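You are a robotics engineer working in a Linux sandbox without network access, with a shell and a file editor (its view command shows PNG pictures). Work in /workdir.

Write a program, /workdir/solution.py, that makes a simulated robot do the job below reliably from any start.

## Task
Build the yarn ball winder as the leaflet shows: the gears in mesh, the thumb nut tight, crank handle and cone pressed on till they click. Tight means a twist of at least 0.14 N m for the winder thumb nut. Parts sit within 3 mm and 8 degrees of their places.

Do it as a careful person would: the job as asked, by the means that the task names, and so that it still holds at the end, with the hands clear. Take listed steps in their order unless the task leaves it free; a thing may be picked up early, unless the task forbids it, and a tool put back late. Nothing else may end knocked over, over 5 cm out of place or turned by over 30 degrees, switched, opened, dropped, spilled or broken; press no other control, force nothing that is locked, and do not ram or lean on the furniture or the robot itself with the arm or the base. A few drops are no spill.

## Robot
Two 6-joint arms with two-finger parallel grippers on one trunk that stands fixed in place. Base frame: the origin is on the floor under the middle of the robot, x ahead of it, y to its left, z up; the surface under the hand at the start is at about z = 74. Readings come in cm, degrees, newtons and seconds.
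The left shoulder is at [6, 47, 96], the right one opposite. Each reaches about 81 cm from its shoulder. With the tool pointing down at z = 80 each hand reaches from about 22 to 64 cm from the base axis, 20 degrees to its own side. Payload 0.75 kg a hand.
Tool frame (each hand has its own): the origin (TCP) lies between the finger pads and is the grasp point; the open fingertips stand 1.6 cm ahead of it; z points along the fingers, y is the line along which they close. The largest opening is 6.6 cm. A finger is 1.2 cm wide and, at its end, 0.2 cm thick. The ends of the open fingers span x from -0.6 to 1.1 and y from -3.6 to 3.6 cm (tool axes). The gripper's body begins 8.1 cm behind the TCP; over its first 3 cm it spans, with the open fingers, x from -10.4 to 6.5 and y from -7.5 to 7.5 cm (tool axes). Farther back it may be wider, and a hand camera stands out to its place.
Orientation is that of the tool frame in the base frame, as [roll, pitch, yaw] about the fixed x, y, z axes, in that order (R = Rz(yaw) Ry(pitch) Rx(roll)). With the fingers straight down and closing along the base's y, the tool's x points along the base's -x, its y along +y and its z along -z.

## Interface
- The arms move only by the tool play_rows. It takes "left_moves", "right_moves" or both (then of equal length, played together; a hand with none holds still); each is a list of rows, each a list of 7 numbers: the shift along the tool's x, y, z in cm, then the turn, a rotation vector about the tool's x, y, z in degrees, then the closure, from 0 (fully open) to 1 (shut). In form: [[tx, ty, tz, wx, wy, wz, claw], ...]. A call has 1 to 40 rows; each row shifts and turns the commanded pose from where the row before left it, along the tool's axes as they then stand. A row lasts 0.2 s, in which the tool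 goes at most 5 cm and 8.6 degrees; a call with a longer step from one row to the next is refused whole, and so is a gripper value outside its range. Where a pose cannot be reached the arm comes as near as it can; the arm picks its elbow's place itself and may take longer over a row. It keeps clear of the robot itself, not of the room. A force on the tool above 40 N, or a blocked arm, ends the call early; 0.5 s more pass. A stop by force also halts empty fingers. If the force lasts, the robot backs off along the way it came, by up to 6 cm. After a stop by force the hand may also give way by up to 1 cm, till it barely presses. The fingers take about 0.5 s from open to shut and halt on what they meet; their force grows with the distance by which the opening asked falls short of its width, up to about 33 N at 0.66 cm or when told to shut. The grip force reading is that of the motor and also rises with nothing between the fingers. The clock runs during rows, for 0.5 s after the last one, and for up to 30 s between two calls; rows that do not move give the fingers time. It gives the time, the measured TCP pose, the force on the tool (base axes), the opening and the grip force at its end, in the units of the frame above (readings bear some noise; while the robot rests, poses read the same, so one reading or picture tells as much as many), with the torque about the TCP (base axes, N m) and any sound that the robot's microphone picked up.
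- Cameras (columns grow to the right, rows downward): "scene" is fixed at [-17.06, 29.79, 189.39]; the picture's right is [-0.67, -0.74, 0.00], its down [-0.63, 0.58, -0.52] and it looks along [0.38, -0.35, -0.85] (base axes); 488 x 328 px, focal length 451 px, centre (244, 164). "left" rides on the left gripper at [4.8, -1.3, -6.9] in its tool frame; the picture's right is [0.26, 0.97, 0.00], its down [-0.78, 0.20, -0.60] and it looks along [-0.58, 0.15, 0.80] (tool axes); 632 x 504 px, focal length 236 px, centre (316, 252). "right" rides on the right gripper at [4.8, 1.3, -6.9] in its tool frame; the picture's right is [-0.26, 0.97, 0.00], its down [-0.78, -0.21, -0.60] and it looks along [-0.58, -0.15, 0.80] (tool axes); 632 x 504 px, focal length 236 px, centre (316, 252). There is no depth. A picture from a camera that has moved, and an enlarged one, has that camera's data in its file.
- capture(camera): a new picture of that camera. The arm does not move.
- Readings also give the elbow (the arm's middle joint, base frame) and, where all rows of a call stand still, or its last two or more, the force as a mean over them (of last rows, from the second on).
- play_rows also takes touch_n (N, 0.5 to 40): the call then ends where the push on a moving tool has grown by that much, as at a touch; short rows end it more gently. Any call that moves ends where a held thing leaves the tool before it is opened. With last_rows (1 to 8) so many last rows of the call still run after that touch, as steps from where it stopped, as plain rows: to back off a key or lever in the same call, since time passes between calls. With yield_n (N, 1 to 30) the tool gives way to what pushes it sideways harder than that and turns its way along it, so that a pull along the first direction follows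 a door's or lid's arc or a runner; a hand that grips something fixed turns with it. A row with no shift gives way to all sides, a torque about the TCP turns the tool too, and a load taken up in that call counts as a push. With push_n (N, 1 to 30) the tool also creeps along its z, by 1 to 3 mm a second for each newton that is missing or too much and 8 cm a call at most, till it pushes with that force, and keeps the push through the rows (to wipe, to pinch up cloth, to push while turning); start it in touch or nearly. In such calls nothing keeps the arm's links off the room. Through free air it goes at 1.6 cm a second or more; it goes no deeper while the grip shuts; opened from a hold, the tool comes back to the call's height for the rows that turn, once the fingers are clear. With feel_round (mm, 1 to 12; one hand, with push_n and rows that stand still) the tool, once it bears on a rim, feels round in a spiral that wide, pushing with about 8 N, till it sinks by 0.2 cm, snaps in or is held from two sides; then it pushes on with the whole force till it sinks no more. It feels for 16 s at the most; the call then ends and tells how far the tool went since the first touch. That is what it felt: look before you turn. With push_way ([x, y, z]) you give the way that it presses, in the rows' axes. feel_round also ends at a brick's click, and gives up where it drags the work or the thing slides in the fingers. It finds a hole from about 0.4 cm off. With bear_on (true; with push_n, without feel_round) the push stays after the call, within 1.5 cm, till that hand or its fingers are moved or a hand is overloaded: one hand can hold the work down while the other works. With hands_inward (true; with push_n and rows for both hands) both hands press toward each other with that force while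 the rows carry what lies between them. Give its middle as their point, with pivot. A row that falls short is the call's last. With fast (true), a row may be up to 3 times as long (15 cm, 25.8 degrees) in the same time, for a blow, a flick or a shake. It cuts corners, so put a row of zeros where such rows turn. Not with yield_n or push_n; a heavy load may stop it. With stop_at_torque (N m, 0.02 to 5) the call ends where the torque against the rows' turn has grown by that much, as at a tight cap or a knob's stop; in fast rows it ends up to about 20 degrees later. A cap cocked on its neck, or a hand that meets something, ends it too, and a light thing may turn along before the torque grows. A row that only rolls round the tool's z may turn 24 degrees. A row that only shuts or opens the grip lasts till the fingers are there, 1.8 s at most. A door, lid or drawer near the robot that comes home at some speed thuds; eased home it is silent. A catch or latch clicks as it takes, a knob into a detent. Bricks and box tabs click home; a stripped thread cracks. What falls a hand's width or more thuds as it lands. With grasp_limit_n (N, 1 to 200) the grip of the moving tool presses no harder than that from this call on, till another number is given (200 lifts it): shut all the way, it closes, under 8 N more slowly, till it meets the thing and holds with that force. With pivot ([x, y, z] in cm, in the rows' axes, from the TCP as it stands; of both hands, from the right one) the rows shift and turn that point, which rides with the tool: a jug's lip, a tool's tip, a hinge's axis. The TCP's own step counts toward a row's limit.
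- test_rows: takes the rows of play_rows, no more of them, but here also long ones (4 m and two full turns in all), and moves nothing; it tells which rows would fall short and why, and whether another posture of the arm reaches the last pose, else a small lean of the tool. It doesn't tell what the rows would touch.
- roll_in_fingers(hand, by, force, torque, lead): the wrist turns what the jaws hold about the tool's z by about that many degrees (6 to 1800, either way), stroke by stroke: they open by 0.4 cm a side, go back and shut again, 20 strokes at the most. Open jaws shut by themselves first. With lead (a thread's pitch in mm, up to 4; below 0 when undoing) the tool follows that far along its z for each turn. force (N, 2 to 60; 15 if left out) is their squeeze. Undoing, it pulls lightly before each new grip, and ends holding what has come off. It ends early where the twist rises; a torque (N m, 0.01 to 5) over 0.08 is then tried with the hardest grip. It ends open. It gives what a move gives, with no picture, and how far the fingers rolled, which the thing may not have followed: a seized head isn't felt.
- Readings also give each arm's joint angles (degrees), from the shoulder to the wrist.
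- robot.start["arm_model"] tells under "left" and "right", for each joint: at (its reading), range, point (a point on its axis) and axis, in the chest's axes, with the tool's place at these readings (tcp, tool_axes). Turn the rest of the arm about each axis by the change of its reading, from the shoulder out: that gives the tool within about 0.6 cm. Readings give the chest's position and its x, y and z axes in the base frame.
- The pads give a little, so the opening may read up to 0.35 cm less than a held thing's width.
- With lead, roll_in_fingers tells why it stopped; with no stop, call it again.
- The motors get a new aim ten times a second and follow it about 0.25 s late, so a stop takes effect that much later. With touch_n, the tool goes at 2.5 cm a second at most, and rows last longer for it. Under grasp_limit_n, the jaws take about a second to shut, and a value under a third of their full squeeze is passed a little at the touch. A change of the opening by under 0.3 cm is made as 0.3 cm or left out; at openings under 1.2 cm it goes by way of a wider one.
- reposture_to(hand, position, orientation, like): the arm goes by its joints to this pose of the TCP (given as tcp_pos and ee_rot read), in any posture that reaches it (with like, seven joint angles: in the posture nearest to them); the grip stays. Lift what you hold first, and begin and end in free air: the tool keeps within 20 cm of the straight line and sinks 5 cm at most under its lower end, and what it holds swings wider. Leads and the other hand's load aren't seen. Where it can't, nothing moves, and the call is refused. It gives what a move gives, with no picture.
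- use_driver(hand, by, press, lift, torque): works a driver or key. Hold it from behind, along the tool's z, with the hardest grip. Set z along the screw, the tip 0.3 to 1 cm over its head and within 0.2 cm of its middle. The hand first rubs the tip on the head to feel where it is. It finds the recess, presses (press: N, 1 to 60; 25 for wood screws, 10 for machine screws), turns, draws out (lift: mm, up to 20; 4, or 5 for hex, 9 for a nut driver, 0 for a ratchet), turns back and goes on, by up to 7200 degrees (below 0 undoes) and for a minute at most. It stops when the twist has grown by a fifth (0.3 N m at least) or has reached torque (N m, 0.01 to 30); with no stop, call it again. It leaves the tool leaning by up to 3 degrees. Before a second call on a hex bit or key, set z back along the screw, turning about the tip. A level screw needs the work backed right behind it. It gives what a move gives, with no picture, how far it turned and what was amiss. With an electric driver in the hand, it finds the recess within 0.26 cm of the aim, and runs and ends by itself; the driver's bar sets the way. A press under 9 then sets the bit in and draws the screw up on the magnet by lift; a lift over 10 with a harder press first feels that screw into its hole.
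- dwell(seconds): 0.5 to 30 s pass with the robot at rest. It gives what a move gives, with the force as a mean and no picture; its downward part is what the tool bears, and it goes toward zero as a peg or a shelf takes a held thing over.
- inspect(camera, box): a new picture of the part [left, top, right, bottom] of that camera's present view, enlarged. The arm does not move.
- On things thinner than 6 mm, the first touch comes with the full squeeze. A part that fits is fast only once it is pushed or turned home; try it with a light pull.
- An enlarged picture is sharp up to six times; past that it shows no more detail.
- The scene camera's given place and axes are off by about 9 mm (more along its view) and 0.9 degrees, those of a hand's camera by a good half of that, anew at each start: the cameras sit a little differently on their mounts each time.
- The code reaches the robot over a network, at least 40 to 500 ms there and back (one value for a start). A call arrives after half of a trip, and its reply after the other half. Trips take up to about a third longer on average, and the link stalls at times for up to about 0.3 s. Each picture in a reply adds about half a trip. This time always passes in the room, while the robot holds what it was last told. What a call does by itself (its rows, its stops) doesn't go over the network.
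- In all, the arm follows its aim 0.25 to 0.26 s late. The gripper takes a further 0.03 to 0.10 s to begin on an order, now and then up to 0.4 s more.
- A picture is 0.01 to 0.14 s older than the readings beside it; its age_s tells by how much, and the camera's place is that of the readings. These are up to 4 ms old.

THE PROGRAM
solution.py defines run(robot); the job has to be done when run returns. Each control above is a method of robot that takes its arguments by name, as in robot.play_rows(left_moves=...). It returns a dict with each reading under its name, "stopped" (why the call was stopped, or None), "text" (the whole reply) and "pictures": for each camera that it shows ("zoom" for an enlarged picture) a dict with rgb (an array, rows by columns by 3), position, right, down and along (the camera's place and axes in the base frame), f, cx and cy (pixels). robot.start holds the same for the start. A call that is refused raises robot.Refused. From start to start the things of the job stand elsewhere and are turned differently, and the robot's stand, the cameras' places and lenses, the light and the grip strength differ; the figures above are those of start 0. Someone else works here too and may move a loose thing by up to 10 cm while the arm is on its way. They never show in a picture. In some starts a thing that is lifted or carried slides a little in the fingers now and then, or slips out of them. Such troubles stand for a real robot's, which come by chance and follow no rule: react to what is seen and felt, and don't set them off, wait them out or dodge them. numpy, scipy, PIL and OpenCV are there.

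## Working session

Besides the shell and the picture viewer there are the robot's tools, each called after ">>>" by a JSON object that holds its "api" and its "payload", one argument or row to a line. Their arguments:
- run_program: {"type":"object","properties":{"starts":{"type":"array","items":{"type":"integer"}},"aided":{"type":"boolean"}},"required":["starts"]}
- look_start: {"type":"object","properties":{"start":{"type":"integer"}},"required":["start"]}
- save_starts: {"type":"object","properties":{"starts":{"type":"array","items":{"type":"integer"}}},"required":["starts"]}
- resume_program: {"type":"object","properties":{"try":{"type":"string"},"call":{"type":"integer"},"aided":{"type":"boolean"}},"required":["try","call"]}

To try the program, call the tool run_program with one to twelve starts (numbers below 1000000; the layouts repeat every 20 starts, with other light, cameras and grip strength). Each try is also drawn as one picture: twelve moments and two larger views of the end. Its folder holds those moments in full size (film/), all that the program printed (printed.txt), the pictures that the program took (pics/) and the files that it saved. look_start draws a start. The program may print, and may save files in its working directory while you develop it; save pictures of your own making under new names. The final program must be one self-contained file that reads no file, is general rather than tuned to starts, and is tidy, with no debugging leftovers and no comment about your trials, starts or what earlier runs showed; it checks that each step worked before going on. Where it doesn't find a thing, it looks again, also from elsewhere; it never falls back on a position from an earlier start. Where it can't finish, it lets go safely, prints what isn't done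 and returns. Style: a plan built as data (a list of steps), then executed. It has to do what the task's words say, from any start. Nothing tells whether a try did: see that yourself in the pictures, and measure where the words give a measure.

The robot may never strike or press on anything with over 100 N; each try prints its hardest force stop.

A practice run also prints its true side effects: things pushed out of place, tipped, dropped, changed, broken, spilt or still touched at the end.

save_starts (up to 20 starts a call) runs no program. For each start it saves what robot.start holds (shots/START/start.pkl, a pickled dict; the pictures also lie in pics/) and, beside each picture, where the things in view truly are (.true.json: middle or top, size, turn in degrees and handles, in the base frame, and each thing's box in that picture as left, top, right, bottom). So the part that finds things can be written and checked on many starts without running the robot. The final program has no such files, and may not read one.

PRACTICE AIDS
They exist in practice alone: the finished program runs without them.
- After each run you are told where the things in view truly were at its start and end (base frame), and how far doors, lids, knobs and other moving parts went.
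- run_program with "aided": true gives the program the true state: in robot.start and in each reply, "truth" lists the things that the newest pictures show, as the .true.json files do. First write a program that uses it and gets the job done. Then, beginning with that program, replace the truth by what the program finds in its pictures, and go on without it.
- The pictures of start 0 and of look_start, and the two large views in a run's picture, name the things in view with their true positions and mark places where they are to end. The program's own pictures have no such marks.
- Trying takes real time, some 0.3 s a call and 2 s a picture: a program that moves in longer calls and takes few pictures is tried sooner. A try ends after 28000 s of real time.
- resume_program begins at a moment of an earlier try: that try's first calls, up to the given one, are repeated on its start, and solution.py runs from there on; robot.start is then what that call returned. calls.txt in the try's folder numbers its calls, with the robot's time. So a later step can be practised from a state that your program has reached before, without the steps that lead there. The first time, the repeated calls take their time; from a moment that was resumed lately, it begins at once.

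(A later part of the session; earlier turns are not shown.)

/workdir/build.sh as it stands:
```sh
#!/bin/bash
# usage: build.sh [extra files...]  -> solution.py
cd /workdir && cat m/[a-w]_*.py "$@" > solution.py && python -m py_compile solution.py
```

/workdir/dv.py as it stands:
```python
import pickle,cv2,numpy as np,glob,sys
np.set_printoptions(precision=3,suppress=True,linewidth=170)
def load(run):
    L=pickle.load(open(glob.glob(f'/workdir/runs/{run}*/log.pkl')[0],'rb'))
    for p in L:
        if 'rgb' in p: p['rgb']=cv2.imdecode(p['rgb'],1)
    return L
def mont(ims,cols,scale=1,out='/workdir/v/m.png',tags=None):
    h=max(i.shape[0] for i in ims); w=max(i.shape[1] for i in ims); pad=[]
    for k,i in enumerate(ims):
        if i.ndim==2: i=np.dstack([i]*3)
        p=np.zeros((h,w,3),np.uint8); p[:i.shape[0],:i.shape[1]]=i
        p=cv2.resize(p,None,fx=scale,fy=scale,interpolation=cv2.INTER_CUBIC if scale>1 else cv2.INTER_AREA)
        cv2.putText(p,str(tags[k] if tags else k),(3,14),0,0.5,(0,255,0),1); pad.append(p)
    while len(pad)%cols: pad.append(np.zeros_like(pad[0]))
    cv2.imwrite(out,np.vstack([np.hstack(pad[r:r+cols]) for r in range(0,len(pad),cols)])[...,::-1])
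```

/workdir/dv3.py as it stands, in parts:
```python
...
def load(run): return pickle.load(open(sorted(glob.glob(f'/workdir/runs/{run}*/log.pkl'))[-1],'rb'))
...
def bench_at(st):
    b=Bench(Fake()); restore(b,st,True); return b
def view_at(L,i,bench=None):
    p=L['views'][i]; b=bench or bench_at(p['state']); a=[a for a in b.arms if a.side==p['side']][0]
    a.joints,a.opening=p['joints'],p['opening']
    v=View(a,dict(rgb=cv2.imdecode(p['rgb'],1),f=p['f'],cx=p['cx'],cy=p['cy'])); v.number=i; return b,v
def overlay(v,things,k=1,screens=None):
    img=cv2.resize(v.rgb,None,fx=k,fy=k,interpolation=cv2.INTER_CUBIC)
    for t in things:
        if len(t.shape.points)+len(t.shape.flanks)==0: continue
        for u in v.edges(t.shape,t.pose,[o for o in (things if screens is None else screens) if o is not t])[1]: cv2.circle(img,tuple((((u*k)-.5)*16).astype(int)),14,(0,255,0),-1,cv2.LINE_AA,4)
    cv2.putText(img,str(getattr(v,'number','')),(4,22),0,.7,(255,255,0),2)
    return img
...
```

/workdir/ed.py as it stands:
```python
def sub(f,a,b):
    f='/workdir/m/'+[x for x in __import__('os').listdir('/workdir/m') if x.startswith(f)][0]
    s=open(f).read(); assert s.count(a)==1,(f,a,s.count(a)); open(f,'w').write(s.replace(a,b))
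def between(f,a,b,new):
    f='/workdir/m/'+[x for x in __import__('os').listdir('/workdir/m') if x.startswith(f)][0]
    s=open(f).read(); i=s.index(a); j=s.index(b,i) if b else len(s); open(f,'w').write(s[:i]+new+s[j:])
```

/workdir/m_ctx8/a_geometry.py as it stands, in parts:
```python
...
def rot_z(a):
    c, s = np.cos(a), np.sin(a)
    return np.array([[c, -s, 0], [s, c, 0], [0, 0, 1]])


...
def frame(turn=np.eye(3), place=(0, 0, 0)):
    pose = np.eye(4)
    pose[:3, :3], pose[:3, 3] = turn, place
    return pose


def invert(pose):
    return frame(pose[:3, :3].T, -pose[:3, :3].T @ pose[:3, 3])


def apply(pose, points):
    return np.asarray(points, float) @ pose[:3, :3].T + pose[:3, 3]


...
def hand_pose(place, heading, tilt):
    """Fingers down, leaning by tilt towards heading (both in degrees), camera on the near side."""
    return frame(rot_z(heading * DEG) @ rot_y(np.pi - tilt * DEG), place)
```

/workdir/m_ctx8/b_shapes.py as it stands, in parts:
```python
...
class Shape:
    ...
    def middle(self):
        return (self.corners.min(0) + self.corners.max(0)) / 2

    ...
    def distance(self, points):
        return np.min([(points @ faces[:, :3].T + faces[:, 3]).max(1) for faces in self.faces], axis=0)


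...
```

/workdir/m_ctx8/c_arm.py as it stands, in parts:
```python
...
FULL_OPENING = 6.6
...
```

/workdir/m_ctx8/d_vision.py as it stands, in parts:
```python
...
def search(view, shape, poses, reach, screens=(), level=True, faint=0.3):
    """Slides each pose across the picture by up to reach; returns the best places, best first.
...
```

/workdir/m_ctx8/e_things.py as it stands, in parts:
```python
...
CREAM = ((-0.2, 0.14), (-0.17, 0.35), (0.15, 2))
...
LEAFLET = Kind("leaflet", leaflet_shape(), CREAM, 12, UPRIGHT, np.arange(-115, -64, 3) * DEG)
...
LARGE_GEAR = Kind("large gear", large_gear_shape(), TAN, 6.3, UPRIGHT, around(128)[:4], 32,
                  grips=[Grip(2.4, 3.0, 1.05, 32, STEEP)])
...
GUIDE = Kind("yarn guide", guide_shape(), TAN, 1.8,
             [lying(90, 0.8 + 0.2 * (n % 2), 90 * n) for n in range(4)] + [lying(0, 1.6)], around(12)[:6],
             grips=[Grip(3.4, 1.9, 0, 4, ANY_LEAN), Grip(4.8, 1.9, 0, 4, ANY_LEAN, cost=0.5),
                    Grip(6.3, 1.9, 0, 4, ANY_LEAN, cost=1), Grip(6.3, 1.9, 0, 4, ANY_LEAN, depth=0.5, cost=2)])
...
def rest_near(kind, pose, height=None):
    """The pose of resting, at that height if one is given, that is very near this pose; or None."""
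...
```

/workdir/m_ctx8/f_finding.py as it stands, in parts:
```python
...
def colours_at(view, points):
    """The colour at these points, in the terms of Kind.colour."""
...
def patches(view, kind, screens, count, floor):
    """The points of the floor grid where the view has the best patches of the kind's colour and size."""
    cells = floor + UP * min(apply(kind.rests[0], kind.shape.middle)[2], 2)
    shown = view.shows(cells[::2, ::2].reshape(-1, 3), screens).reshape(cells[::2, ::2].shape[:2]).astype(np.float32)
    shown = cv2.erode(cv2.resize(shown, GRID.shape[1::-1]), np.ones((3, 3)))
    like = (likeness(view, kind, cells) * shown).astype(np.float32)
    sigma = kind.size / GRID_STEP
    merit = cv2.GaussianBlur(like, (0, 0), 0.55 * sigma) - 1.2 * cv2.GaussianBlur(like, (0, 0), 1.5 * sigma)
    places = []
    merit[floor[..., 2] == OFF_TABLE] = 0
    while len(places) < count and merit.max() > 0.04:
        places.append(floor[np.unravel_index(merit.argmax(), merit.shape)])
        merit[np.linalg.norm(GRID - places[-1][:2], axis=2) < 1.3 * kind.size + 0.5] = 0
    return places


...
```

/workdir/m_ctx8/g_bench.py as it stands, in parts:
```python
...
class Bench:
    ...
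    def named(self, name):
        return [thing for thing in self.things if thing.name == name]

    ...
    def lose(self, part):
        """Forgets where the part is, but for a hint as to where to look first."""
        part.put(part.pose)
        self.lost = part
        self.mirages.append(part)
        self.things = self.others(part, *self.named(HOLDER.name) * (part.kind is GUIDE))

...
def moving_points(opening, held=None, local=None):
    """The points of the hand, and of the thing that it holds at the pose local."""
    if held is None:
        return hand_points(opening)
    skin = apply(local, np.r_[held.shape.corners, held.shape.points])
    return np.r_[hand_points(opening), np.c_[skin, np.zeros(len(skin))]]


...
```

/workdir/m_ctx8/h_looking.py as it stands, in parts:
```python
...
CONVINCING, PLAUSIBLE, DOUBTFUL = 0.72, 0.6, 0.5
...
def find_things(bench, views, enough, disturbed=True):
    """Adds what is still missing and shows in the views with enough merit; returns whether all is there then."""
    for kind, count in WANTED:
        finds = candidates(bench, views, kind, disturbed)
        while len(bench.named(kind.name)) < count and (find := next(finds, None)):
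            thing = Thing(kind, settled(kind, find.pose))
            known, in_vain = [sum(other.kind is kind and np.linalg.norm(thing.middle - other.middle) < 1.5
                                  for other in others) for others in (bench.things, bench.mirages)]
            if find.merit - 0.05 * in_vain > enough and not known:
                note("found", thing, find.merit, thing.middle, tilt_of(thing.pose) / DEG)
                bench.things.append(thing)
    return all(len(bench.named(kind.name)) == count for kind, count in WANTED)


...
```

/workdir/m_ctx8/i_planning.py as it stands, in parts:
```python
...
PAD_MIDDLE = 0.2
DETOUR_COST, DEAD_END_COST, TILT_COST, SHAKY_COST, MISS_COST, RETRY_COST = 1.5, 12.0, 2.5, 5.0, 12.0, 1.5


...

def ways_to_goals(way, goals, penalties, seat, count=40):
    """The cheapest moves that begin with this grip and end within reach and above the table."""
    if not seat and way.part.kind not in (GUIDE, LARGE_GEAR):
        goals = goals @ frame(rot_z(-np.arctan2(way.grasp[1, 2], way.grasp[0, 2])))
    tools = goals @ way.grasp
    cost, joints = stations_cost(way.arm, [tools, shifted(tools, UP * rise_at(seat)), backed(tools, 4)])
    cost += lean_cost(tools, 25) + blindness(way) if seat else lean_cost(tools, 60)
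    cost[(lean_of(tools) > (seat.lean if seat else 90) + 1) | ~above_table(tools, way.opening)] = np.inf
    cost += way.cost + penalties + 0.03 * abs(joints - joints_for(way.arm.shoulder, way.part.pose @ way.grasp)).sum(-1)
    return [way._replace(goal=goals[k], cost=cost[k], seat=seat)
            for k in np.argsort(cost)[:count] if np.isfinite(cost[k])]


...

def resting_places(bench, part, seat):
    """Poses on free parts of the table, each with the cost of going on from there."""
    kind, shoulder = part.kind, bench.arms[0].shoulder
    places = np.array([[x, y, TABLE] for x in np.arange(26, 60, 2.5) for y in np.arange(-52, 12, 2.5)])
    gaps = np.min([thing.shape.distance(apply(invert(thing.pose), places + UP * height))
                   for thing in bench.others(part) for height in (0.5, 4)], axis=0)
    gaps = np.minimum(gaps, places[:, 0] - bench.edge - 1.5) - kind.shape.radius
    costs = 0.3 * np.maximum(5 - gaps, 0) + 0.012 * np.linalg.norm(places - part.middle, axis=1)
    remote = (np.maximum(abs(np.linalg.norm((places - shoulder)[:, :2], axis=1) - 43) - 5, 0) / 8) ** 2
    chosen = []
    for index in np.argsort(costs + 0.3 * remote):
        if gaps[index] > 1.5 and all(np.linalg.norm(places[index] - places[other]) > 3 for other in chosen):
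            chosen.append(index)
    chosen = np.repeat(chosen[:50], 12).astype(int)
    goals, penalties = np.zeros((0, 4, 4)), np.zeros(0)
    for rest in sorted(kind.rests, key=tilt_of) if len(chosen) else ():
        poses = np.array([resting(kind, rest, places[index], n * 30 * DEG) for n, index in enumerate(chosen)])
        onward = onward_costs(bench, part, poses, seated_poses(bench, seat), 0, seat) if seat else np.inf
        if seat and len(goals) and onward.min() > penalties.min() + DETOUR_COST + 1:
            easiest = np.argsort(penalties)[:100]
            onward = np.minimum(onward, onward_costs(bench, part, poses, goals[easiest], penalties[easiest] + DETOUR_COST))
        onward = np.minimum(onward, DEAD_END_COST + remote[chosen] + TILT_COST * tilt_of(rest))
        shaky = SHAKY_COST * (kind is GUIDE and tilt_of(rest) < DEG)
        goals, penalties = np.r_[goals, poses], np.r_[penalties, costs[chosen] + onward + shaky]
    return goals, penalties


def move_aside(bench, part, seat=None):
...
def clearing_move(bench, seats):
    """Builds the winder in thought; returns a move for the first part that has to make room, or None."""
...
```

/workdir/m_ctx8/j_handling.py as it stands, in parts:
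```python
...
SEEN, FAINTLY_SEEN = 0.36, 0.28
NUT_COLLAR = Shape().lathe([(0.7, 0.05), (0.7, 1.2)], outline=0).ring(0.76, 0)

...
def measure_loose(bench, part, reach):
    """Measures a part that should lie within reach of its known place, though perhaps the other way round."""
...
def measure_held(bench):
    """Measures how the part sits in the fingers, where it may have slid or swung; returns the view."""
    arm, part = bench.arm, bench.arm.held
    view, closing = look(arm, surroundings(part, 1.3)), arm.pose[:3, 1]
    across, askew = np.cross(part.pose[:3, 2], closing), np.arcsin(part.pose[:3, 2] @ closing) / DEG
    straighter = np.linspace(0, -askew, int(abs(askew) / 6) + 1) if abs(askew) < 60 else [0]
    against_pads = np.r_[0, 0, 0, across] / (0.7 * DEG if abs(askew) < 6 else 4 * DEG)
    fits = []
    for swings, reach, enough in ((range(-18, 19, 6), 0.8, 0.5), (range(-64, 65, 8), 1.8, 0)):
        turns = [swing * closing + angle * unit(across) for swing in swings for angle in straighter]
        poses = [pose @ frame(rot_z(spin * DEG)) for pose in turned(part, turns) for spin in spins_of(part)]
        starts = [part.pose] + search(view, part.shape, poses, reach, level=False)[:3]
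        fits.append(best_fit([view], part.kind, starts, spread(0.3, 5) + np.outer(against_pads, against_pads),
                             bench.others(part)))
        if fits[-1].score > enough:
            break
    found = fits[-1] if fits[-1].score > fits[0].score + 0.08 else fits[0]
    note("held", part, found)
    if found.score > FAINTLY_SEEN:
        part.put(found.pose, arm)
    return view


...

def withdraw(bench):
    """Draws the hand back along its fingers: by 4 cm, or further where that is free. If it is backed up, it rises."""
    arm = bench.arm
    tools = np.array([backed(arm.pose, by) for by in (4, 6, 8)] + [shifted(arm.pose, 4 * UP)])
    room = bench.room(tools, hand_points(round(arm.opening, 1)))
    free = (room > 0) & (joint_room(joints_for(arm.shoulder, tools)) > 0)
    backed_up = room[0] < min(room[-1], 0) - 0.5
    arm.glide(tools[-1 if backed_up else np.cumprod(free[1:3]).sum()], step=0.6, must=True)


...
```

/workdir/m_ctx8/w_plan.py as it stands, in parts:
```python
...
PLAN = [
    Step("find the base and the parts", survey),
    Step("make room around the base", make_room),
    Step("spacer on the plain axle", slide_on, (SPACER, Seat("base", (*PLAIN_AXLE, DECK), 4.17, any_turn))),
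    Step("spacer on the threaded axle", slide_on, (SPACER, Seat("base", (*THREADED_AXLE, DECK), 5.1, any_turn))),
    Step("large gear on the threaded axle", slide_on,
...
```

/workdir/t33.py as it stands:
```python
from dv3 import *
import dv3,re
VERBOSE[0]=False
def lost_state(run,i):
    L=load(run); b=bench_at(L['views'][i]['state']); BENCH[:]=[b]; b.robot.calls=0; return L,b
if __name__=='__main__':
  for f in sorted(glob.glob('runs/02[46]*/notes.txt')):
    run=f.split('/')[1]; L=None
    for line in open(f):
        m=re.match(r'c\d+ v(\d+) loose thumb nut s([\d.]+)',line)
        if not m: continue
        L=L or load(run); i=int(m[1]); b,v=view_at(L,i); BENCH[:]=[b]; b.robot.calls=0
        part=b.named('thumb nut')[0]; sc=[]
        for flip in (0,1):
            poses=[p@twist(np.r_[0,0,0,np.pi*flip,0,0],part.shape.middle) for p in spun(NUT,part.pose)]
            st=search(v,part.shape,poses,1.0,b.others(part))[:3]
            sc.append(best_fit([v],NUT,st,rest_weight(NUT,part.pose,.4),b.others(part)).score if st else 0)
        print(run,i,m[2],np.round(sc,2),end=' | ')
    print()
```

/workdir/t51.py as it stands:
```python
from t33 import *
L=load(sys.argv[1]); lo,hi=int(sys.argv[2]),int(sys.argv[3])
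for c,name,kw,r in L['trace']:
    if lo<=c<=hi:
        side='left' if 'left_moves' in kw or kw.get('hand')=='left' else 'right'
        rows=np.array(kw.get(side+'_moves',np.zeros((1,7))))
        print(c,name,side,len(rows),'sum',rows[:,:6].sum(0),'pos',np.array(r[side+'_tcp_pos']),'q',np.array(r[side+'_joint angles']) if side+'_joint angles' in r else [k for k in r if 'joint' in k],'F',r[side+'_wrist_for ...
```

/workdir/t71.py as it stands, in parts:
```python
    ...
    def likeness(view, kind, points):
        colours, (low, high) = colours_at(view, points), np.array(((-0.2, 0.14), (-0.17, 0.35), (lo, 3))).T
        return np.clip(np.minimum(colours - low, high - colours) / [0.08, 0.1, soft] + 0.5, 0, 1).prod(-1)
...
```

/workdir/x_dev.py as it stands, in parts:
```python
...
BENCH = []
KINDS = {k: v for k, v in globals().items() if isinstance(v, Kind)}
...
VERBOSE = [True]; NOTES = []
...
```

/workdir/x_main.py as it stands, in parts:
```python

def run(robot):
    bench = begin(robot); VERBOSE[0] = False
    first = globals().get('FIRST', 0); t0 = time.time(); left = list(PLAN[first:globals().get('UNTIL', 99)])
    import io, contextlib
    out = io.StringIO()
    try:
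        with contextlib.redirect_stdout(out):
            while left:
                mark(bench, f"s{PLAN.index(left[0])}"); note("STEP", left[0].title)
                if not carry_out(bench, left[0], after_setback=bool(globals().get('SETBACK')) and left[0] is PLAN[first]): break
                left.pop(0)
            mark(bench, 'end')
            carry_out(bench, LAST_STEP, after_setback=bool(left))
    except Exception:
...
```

```bash
cd /workdir; cat > e4.py <<'E'
from ed import *
sub('f_', '''    like = (likeness(view, kind, cells) * shown).astype(np.float32)
''', '''    glare = np.clip(colours_at(view, cells)[..., 2] / 0.7, 0, 1) if kind.colour is CREAM else 1
    like = (likeness(view, kind, cells) * glare * shown).astype(np.float32)
''')
sub('f_', '''    """The points of the floor grid where the view has the best patches of the kind's colour and size."""
''', '''    """The points of the floor grid where the view has the best patches of the kind's colour and size.

    Cream counts by its brightness, since a well lit stretch of the table is pale as well.
    """
''')
sub('h_', '''            if find.merit - 0.05 * in_vain > enough and not known:
''', '''            printed = any(card.shape.distance(apply(invert(card.pose), thing.middle[None]))[0] < 0
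                          for card in bench.named(LEAFLET.name))
            if find.merit - 0.05 * in_vain > enough and not known and not printed:
''')
sub('i_', '''DETOUR_COST, DEAD_END_COST, TILT_COST, SHAKY_COST, MISS_COST, RETRY_COST = 1.5, 12.0, 2.5, 5.0, 12.0, 1.5
''', '''DETOUR_COST, DEAD_END_COST, TILT_COST, SHAKY_COST, TOPPLING_COST = 1.5, 12.0, 2.5, 5.0, 60.0
MISS_COST, RETRY_COST = 12.0, 1.5
''')
sub('i_', '''def ways_to_goals(way, goals, penalties, seat, count=40):
    """The cheapest moves that begin with this grip and end within reach and above the table."""
    if not seat and way.part.kind not in (GUIDE, LARGE_GEAR):
        goals = goals @ frame(rot_z(-np.arctan2(way.grasp[1, 2], way.grasp[0, 2])))
''', '''def free_turn(part, grasp):
    """The turn about its own axis with which a round part is set down, so that the fingers come from above."""
    return frame(rot_z(0 if part.kind in (GUIDE, LARGE_GEAR) else -np.arctan2(grasp[1, 2], grasp[0, 2])))


def ways_to_goals(way, goals, penalties, seat, count=40):
    """The cheapest moves that begin with this grip and end within reach and above the table."""
    if not seat:
        goals = goals @ free_turn(way.part, way.grasp)
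''')
sub('i_', '''def resting_places(bench, part, seat):
''', '''def as_held(part, places):
    """Poses of a held part that sits too askew to be set down neatly: the hand points down, as low as it can."""
    points = moving_points(FULL_OPENING, part, part.local)
    tools = np.array([hand_pose(place, n * 30, 0) for n, place in enumerate(places)])
    tools[:, 2, 3] += (points[:, 2] + points[:, 3]).max()
    return tools @ part.local @ invert(free_turn(part, invert(part.local)))


def resting_places(bench, part, seat):
''')
sub('i_', '''        goals, penalties = np.r_[goals, poses], np.r_[penalties, costs[chosen] + onward + shaky]
''', '''        goals, penalties = np.r_[goals, poses], np.r_[penalties, costs[chosen] + onward + shaky]
    if len(chosen) and part.carrier in bench.arms:
        goals, penalties = np.r_[goals, as_held(part, places[chosen])], np.r_[penalties, costs[chosen] + TOPPLING_COST]
''')
sub('j_', '''    withdraw(bench)
    measure_loose(bench, part, 1.0)
''', '''    withdraw(bench)
    if rest_near(part.kind, move.goal) is None:
        bench.lose(part)
    else:
        measure_loose(bench, part, 1.0)
''')
E
python e4.py; cat > t72.py <<'E'
from t33 import *
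run='033_start69'; L=load(run)
b=bench_at(L['states']['s2'][1]); BENCH[:]=[b]; b.robot.calls=0
p=b.arm.held; print(p.name, p.local.round(2))
t0=time.time(); m=clearing_move(b,[s.arguments for s in PLAN if s.arguments]); print(time.time()-t0)
print(m.part.name,m.cost,m.goal.round(2),(m.goal@m.grasp).round(2), apply(m.goal,p.shape.corners)[:,2].min())
b=bench_at(L['states']['s1'][1]); BENCH[:]=[b]; b.robot.calls=0; VERBOSE[0]=True
b.things=[t for t in b.things if t.name!='cone']
vs=[view_at(L,i,b)[1] for i in range(27)]; vs=[v for v in vs if v.number>=13 or v.rgb.shape[1]>1000]
print(find_things(b,vs,PLAUSIBLE,False))
E
python t72.py; python dv3.py 033_start69 "[35,36,37]" 3 .8 1
```

```text
crank handle [[ 0.87 -0.36 -0.33  3.09]
 [ 0.38  0.92  0.01  1.58]
 [ 0.3  -0.13  0.94 -0.8 ]
 [ 0.    0.    0.    1.  ]]
13.511643409729004
crank handle 60.39954529048377 [[ -0.38  -0.92  -0.01  34.42]
 [ -0.87   0.36   0.33 -30.09]
 [ -0.3    0.13  -0.94  78.76]
 [  0.     0.     0.     1.  ]] [[ -0.    -1.     0.    36.  ]
 [ -1.    -0.     0.   -27.  ]
 [ -0.     0.    -1.    77.96]
 [  0.     0.     0.     1.  ]] 74.0
c0 v-1 found cone 0.92 [ 37.29 -41.37  76.49] 102.00
True
```

View /workdir/v/m.png

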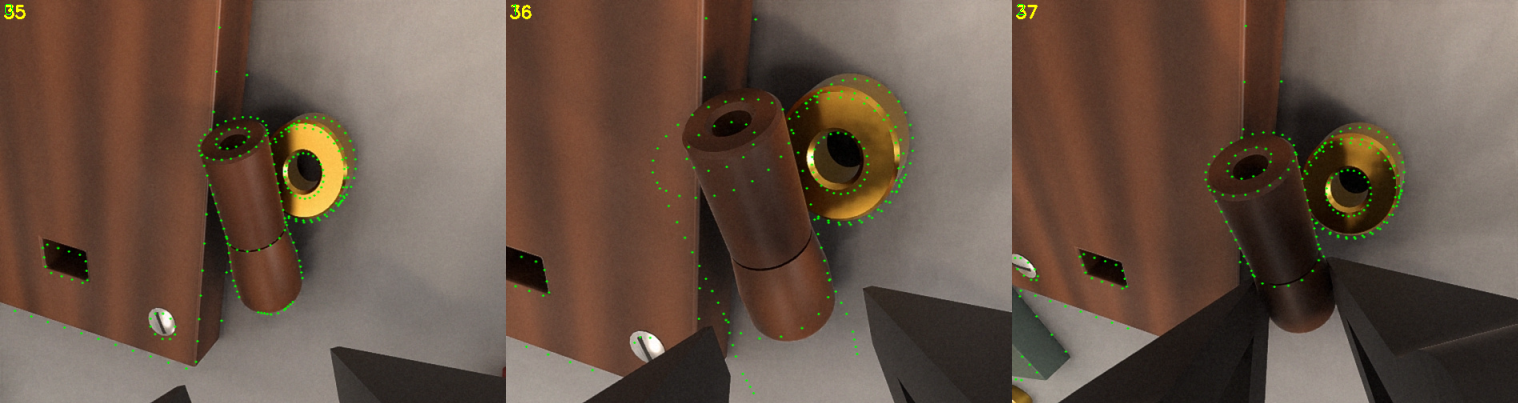

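```bash
cd /workdir; grep -E "^c(8[3-9]|9[0-9]|10[0-3]) " runs/033_start69/notes.txt | cut -c1-150; python t51.py 033_start69 86 104; tail -30 runs/033_start69/printed.txt | cut -c1-300; python dv3.py 033_start69 "[36,37]" 2 1.2 0 True
```

```text
c83 v34 found cone 0.65 [ 71.82 -21.31  78.2 ] 133.78
c83 v34 STEP make room around the base
c83 v34 move crank handle right take table 21 27 24.46 2.52 [42.8  -3.25 75.54] [ 37.22 -29.12  74.79] 87
c88 v35 loose crank handle s0.54 n92 d[-0.04 -0.18  0.14] [ 0.3  1.3 -0.8]
c91 v36 loose crank handle s0.48 n81 d[ 0.04  0.03 -0.  ] [ 0.5  1.6 -0.3]
c93 v36 arrive [-0.1  -0.03  0.01]
c94 v36 grip 1.76 1.92
c96 v37 held crank handle s0.62 n59 d[-0.81 -1.22 -1.3 ] [-40.5 -17.  -16. ]
c96 v37 STEP spacer on the plain axle
c96 v37 SETBACK there is no way to move the spacer
c99 v37 SETBACK there is no way to move the spacer
c102 v37 SETBACK there is no way to move the spacer
86 play_rows right 2 sum [0. 0. 0. 0. 0. 0.] pos [39.63 -4.48 83.37] q [ 55.   35.5   0.   83.9 -13.1  44.5 -52.1] F [-4.2, -5.5, 1.6] None 
87 play_rows right 3 sum [-0.165 -0.105 -0.063  0.245 -0.255  0.674] pos [39.7  -4.28 83.41] q [ 55.   35.7   0.   83.5 -13.   44.5 -51.7] F [-6.6, -10.6, 2.4] None 
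89 play_rows right 7 sum [ 0.686 -0.193  4.847  0.216 -0.162  1.001] pos [41.54 -3.71 78.92] q [ 53.6  42.5   0.   80.5 -13.2  39.6 -51.4] F [-2.4, -1.5, 3.8] None 
90 play_rows right 3 sum [-0.296  0.716 -0.348 -0.883  0.27  -0.789] pos [41.1  -3.76 78.75] q [ 53.9  42.5   0.   80.7 -13.   40.3 -51.6] F [3.4, 4.6, -0.7] None 
92 play_rows right 7 sum [ 0.162 -0.606  3.195  0.782 -1.121  0.573] pos [41.93 -3.31 76.09] q [ 53.2  46.7   0.   78.7 -12.5  37.4 -52.2] F [-6.3, -8.5, 4.1] None 
93 play_rows right 3 sum [ 0.037 -0.103  0.029 -0.161  0.058 -0.01 ] pos [42.03 -3.21 76.14] q [ 53.2  46.7   0.   78.4 -12.4  37.4 -52.4] F [-7.5, -11.2, 3.5] None 
94 play_rows right 2 sum [0. 0. 0. 0. 0. 0.] pos [42.11 -3.14 76.18] q [ 53.2  46.9   0.   78.  -12.4  37.7 -52.1] F [-6.5, -9.4, 2.5] None 
95 play_rows right 7 sum [-0.259 -1.074 -2.209  0.498 -0.27   0.35 ] pos [42.1  -3.34 76.91] q [ 53.   46.3   0.   77.3 -11.4  40.  -53.1] F [0.5, 3.5, -6.7] None 
97 reposture_to right 1 sum [0. 0. 0. 0. 0. 0.] pos [42.   -3.57 76.52] q [ 52.9  46.6   0.   77.4 -11.4  40.1 -53.1] F [1.7, 2.5, 2.8] None 
98 play_rows right 2 sum [0. 0. 0. 0. 0. 0.] pos [41.99 -3.59 76.47] q [ 52.9  46.6   0.   77.5 -11.4  40.  -53.1] F [2.0, 2.0, 4.4] None 
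99 play_rows right 7 sum [-0.07  -1.427 -2.445  0.823 -0.513  0.275] pos [41.78 -3.86 77.07] q [ 52.9  45.9   0.   77.2 -11.   42.3 -53.9] F [0.5, 0.5, -6.7] None 
100 reposture_to right 1 sum [0. 0. 0. 0. 0. 0.] pos [41.71 -4.02 76.69] q [ 52.9  46.3   0.   77.3 -11.1  42.3 -53.8] F [-0.7, -0.1, 2.8] None 
101 play_rows right 2 sum [0. 0. 0. 0. 0. 0.] pos [41.7  -4.03 76.67] q [ 52.9  46.3   0.   77.3 -11.1  42.3 -53.9] F [0.3, 0.3, 5.1] None 
102 play_rows right 7 sum [-0.085 -1.417 -2.494  0.916 -0.523  0.279] pos [41.58 -4.2  77.56] q [ 52.9  45.4   0.   76.9 -10.7  44.5 -54.5] F [4.0, 5.2, -7.9] None 
103 reposture_to right 1 sum [0. 0. 0. 0. 0. 0.] pos [41.49 -4.34 77.15] q [ 52.9  45.8   0.   77.  -10.5  44.5 -54.7] F [0.1, 0.0, 2.5] None 
104 play_rows right 2 sum [0. 0. 0. 0. 0. 0.] pos [41.47 -4.36 77.11] q [ 52.9  45.8   0.   77.  -10.5  44.5 -54.7] F [0.3, -0.8, 2.4] None 
['there is no way to move the spacer', 'there is no way to move the spacer', 'there is no way to move the spacer', 'there is no way to move the spacer', 'there is no way to move the spacer', 'there is no way to move the spacer', 'there is no way to move the spacer', 'there is no way to move the spac
```

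View /workdir/v/m.png

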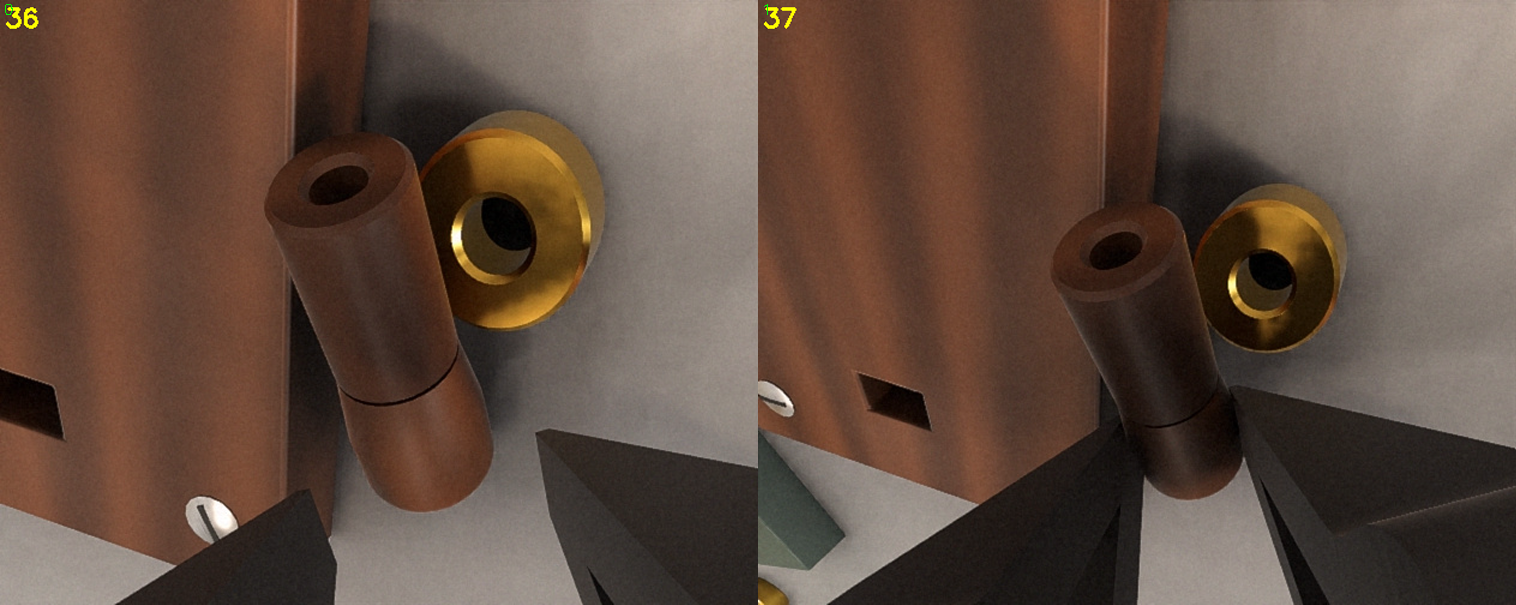

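```bash
cd /workdir; cat > t73.py <<'E'
from t33 import *
pads=np.array([[x,0,z] for x in (-0.4,0.2,0.9) for z in np.arange(-1.4,1.7,0.5)])
res={}
for f in sorted(glob.glob('runs/02[7-9]*/log.pkl')+glob.glob('runs/03*/log.pkl')):
    run=f.split('/')[1]; L=load(run)
    for i,v in enumerate(L['views']):
        st=v['state']
        if not st: continue
        for a in st['arms']:
            if a['held'] is not None:
                t=st['things'][a['held']]
                d=KINDS[t['kind']].shape.distance(apply(invert(t['local']),pads)).min()
                res.setdefault(t['kind'],[]).append((round(float(d),2),run,i))
for k,r in res.items():
    r.sort(reverse=True); print(k,len(r),np.quantile([x[0] for x in r],[.5,.9,.99]),r[:5])
E
python t73.py
```

```text
SPACER 898 [-0.33 -0.25 -0.22] [(-0.15, '032_start66', 143), (-0.16, '032_start66', 144), (-0.22, '033_start71', 34), (-0.22, '033_start70', 48), (-0.22, '033_start70', 47)]
LARGE_GEAR 415 [-0.69 -0.64 -0.63] [(-0.63, '033_start73', 70), (-0.63, '033_start70', 56), (-0.63, '032_start68', 68), (-0.63, '032_start67', 81), (-0.63, '032_start67', 80)]
SMALL_GEAR 373 [-0.56 -0.52 -0.49] [(-0.49, '031_start55', 125), (-0.49, '031_start55', 124), (-0.49, '029_start41', 76), (-0.49, '027_start36', 78), (-0.49, '027_start36', 77)]
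NUT 391 [-0.37  -0.27  -0.209] [(-0.2, '033_start73', 88), (-0.2, '033_start72', 87), (-0.2, '032_start66', 335), (-0.2, '030_start53', 95), (-0.21, '032_start66', 334)]
CRANK 533 [-0.49  -0.35  -0.283] [(-0.04, '032_start66', 390), (-0.05, '032_start66', 389), (-0.08, '032_start65', 151), (-0.09, '032_start65', 152), (-0.27, '032_start62', 114)]
CONE 530 [-1.65  -1.54  -1.473] [(-1.46, '032_start64', 29), (-1.46, '032_start62', 142), (-1.47, '032_start61', 156), (-1.47, '031_start55', 200), (-1.47, '030_start63', 140)]
GUIDE 669 [-0.76  -0.73  -0.664] [(0.8, '031_start57', 196), (0.8, '031_start57', 195), (-0.46, '031_start57', 218), (-0.58, '033_start72', 189), (-0.59, '032_start62', 165)]
```

```bash
cd /workdir; cat > e5.py <<'E'
from ed import *
sub('j_', '''        starts = [part.pose] + search(view, part.shape, poses, reach, level=False)[:3]
        fits.append(''', '''        starts = [part.pose] + [pose for pose in search(view, part.shape, poses, reach, level=False)
                                if part.shape.distance(apply(invert(pose) @ arm.pose, BETWEEN_PADS)).min() < 0.1][:3]
        fits.append(''')
sub('j_', '''NUT_COLLAR = ''', '''BETWEEN_PADS = np.array([[x, 0, z] for x in (-0.4, 0.2, 0.9) for z in np.arange(-1.4, 1.7, 0.5)])
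NUT_COLLAR = ''')
E
python e5.py; cat > t74.py <<'E'
from t33 import *
run='033_start69'; L=load(run)
b,v=view_at(L,37); BENCH[:]=[b]; b.robot.calls=0; VERBOSE[0]=True
dv3.__dict__['look']=lambda arm,pts: v
p=b.arm.held; print(p.local.round(2)); im0=overlay(v,[p])
measure_held(b); print(p.local.round(2))
mont([im0,overlay(v,[p])],2,1.2)
m=clearing_move(b,[s.arguments for s in PLAN if s.arguments]); print(m.cost,m.goal.round(2))
E
python t74.py
```

```text
[[ 0.38 -0.15 -0.91  3.67]
 [ 0.38  0.93  0.   -0.  ]
 [ 0.85 -0.35  0.4  -0.24]
 [ 0.    0.    0.    1.  ]]
c0 v-1 held crank handle s0.47 n67 d[ 0.04   0.023 -0.101] [-2.3 -1.6 -1. ]
[[ 0.42 -0.17 -0.89  3.62]
 [ 0.37  0.93  0.    0.  ]
 [ 0.83 -0.33  0.45 -0.25]
 [ 0.    0.    0.    1.  ]]
4.0710336318726945 [[ -0.34  -0.8   -0.5   37.22]
 [ -0.15  -0.48   0.87 -29.12]
 [ -0.93   0.37   0.05  74.79]
 [  0.     0.     0.     1.  ]]
```

View /workdir/v/m.png

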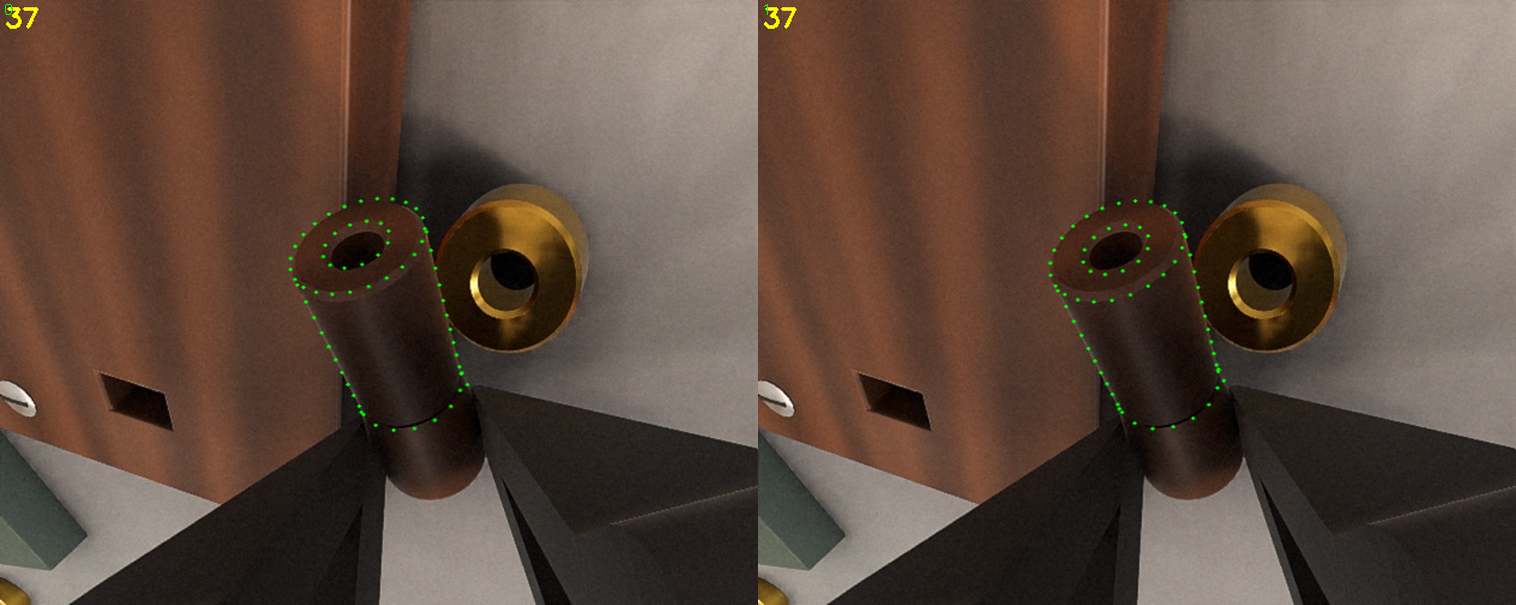

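```bash
cd /workdir; ./build.sh x_dev.py x_main.py
```

```text
(no output)
```

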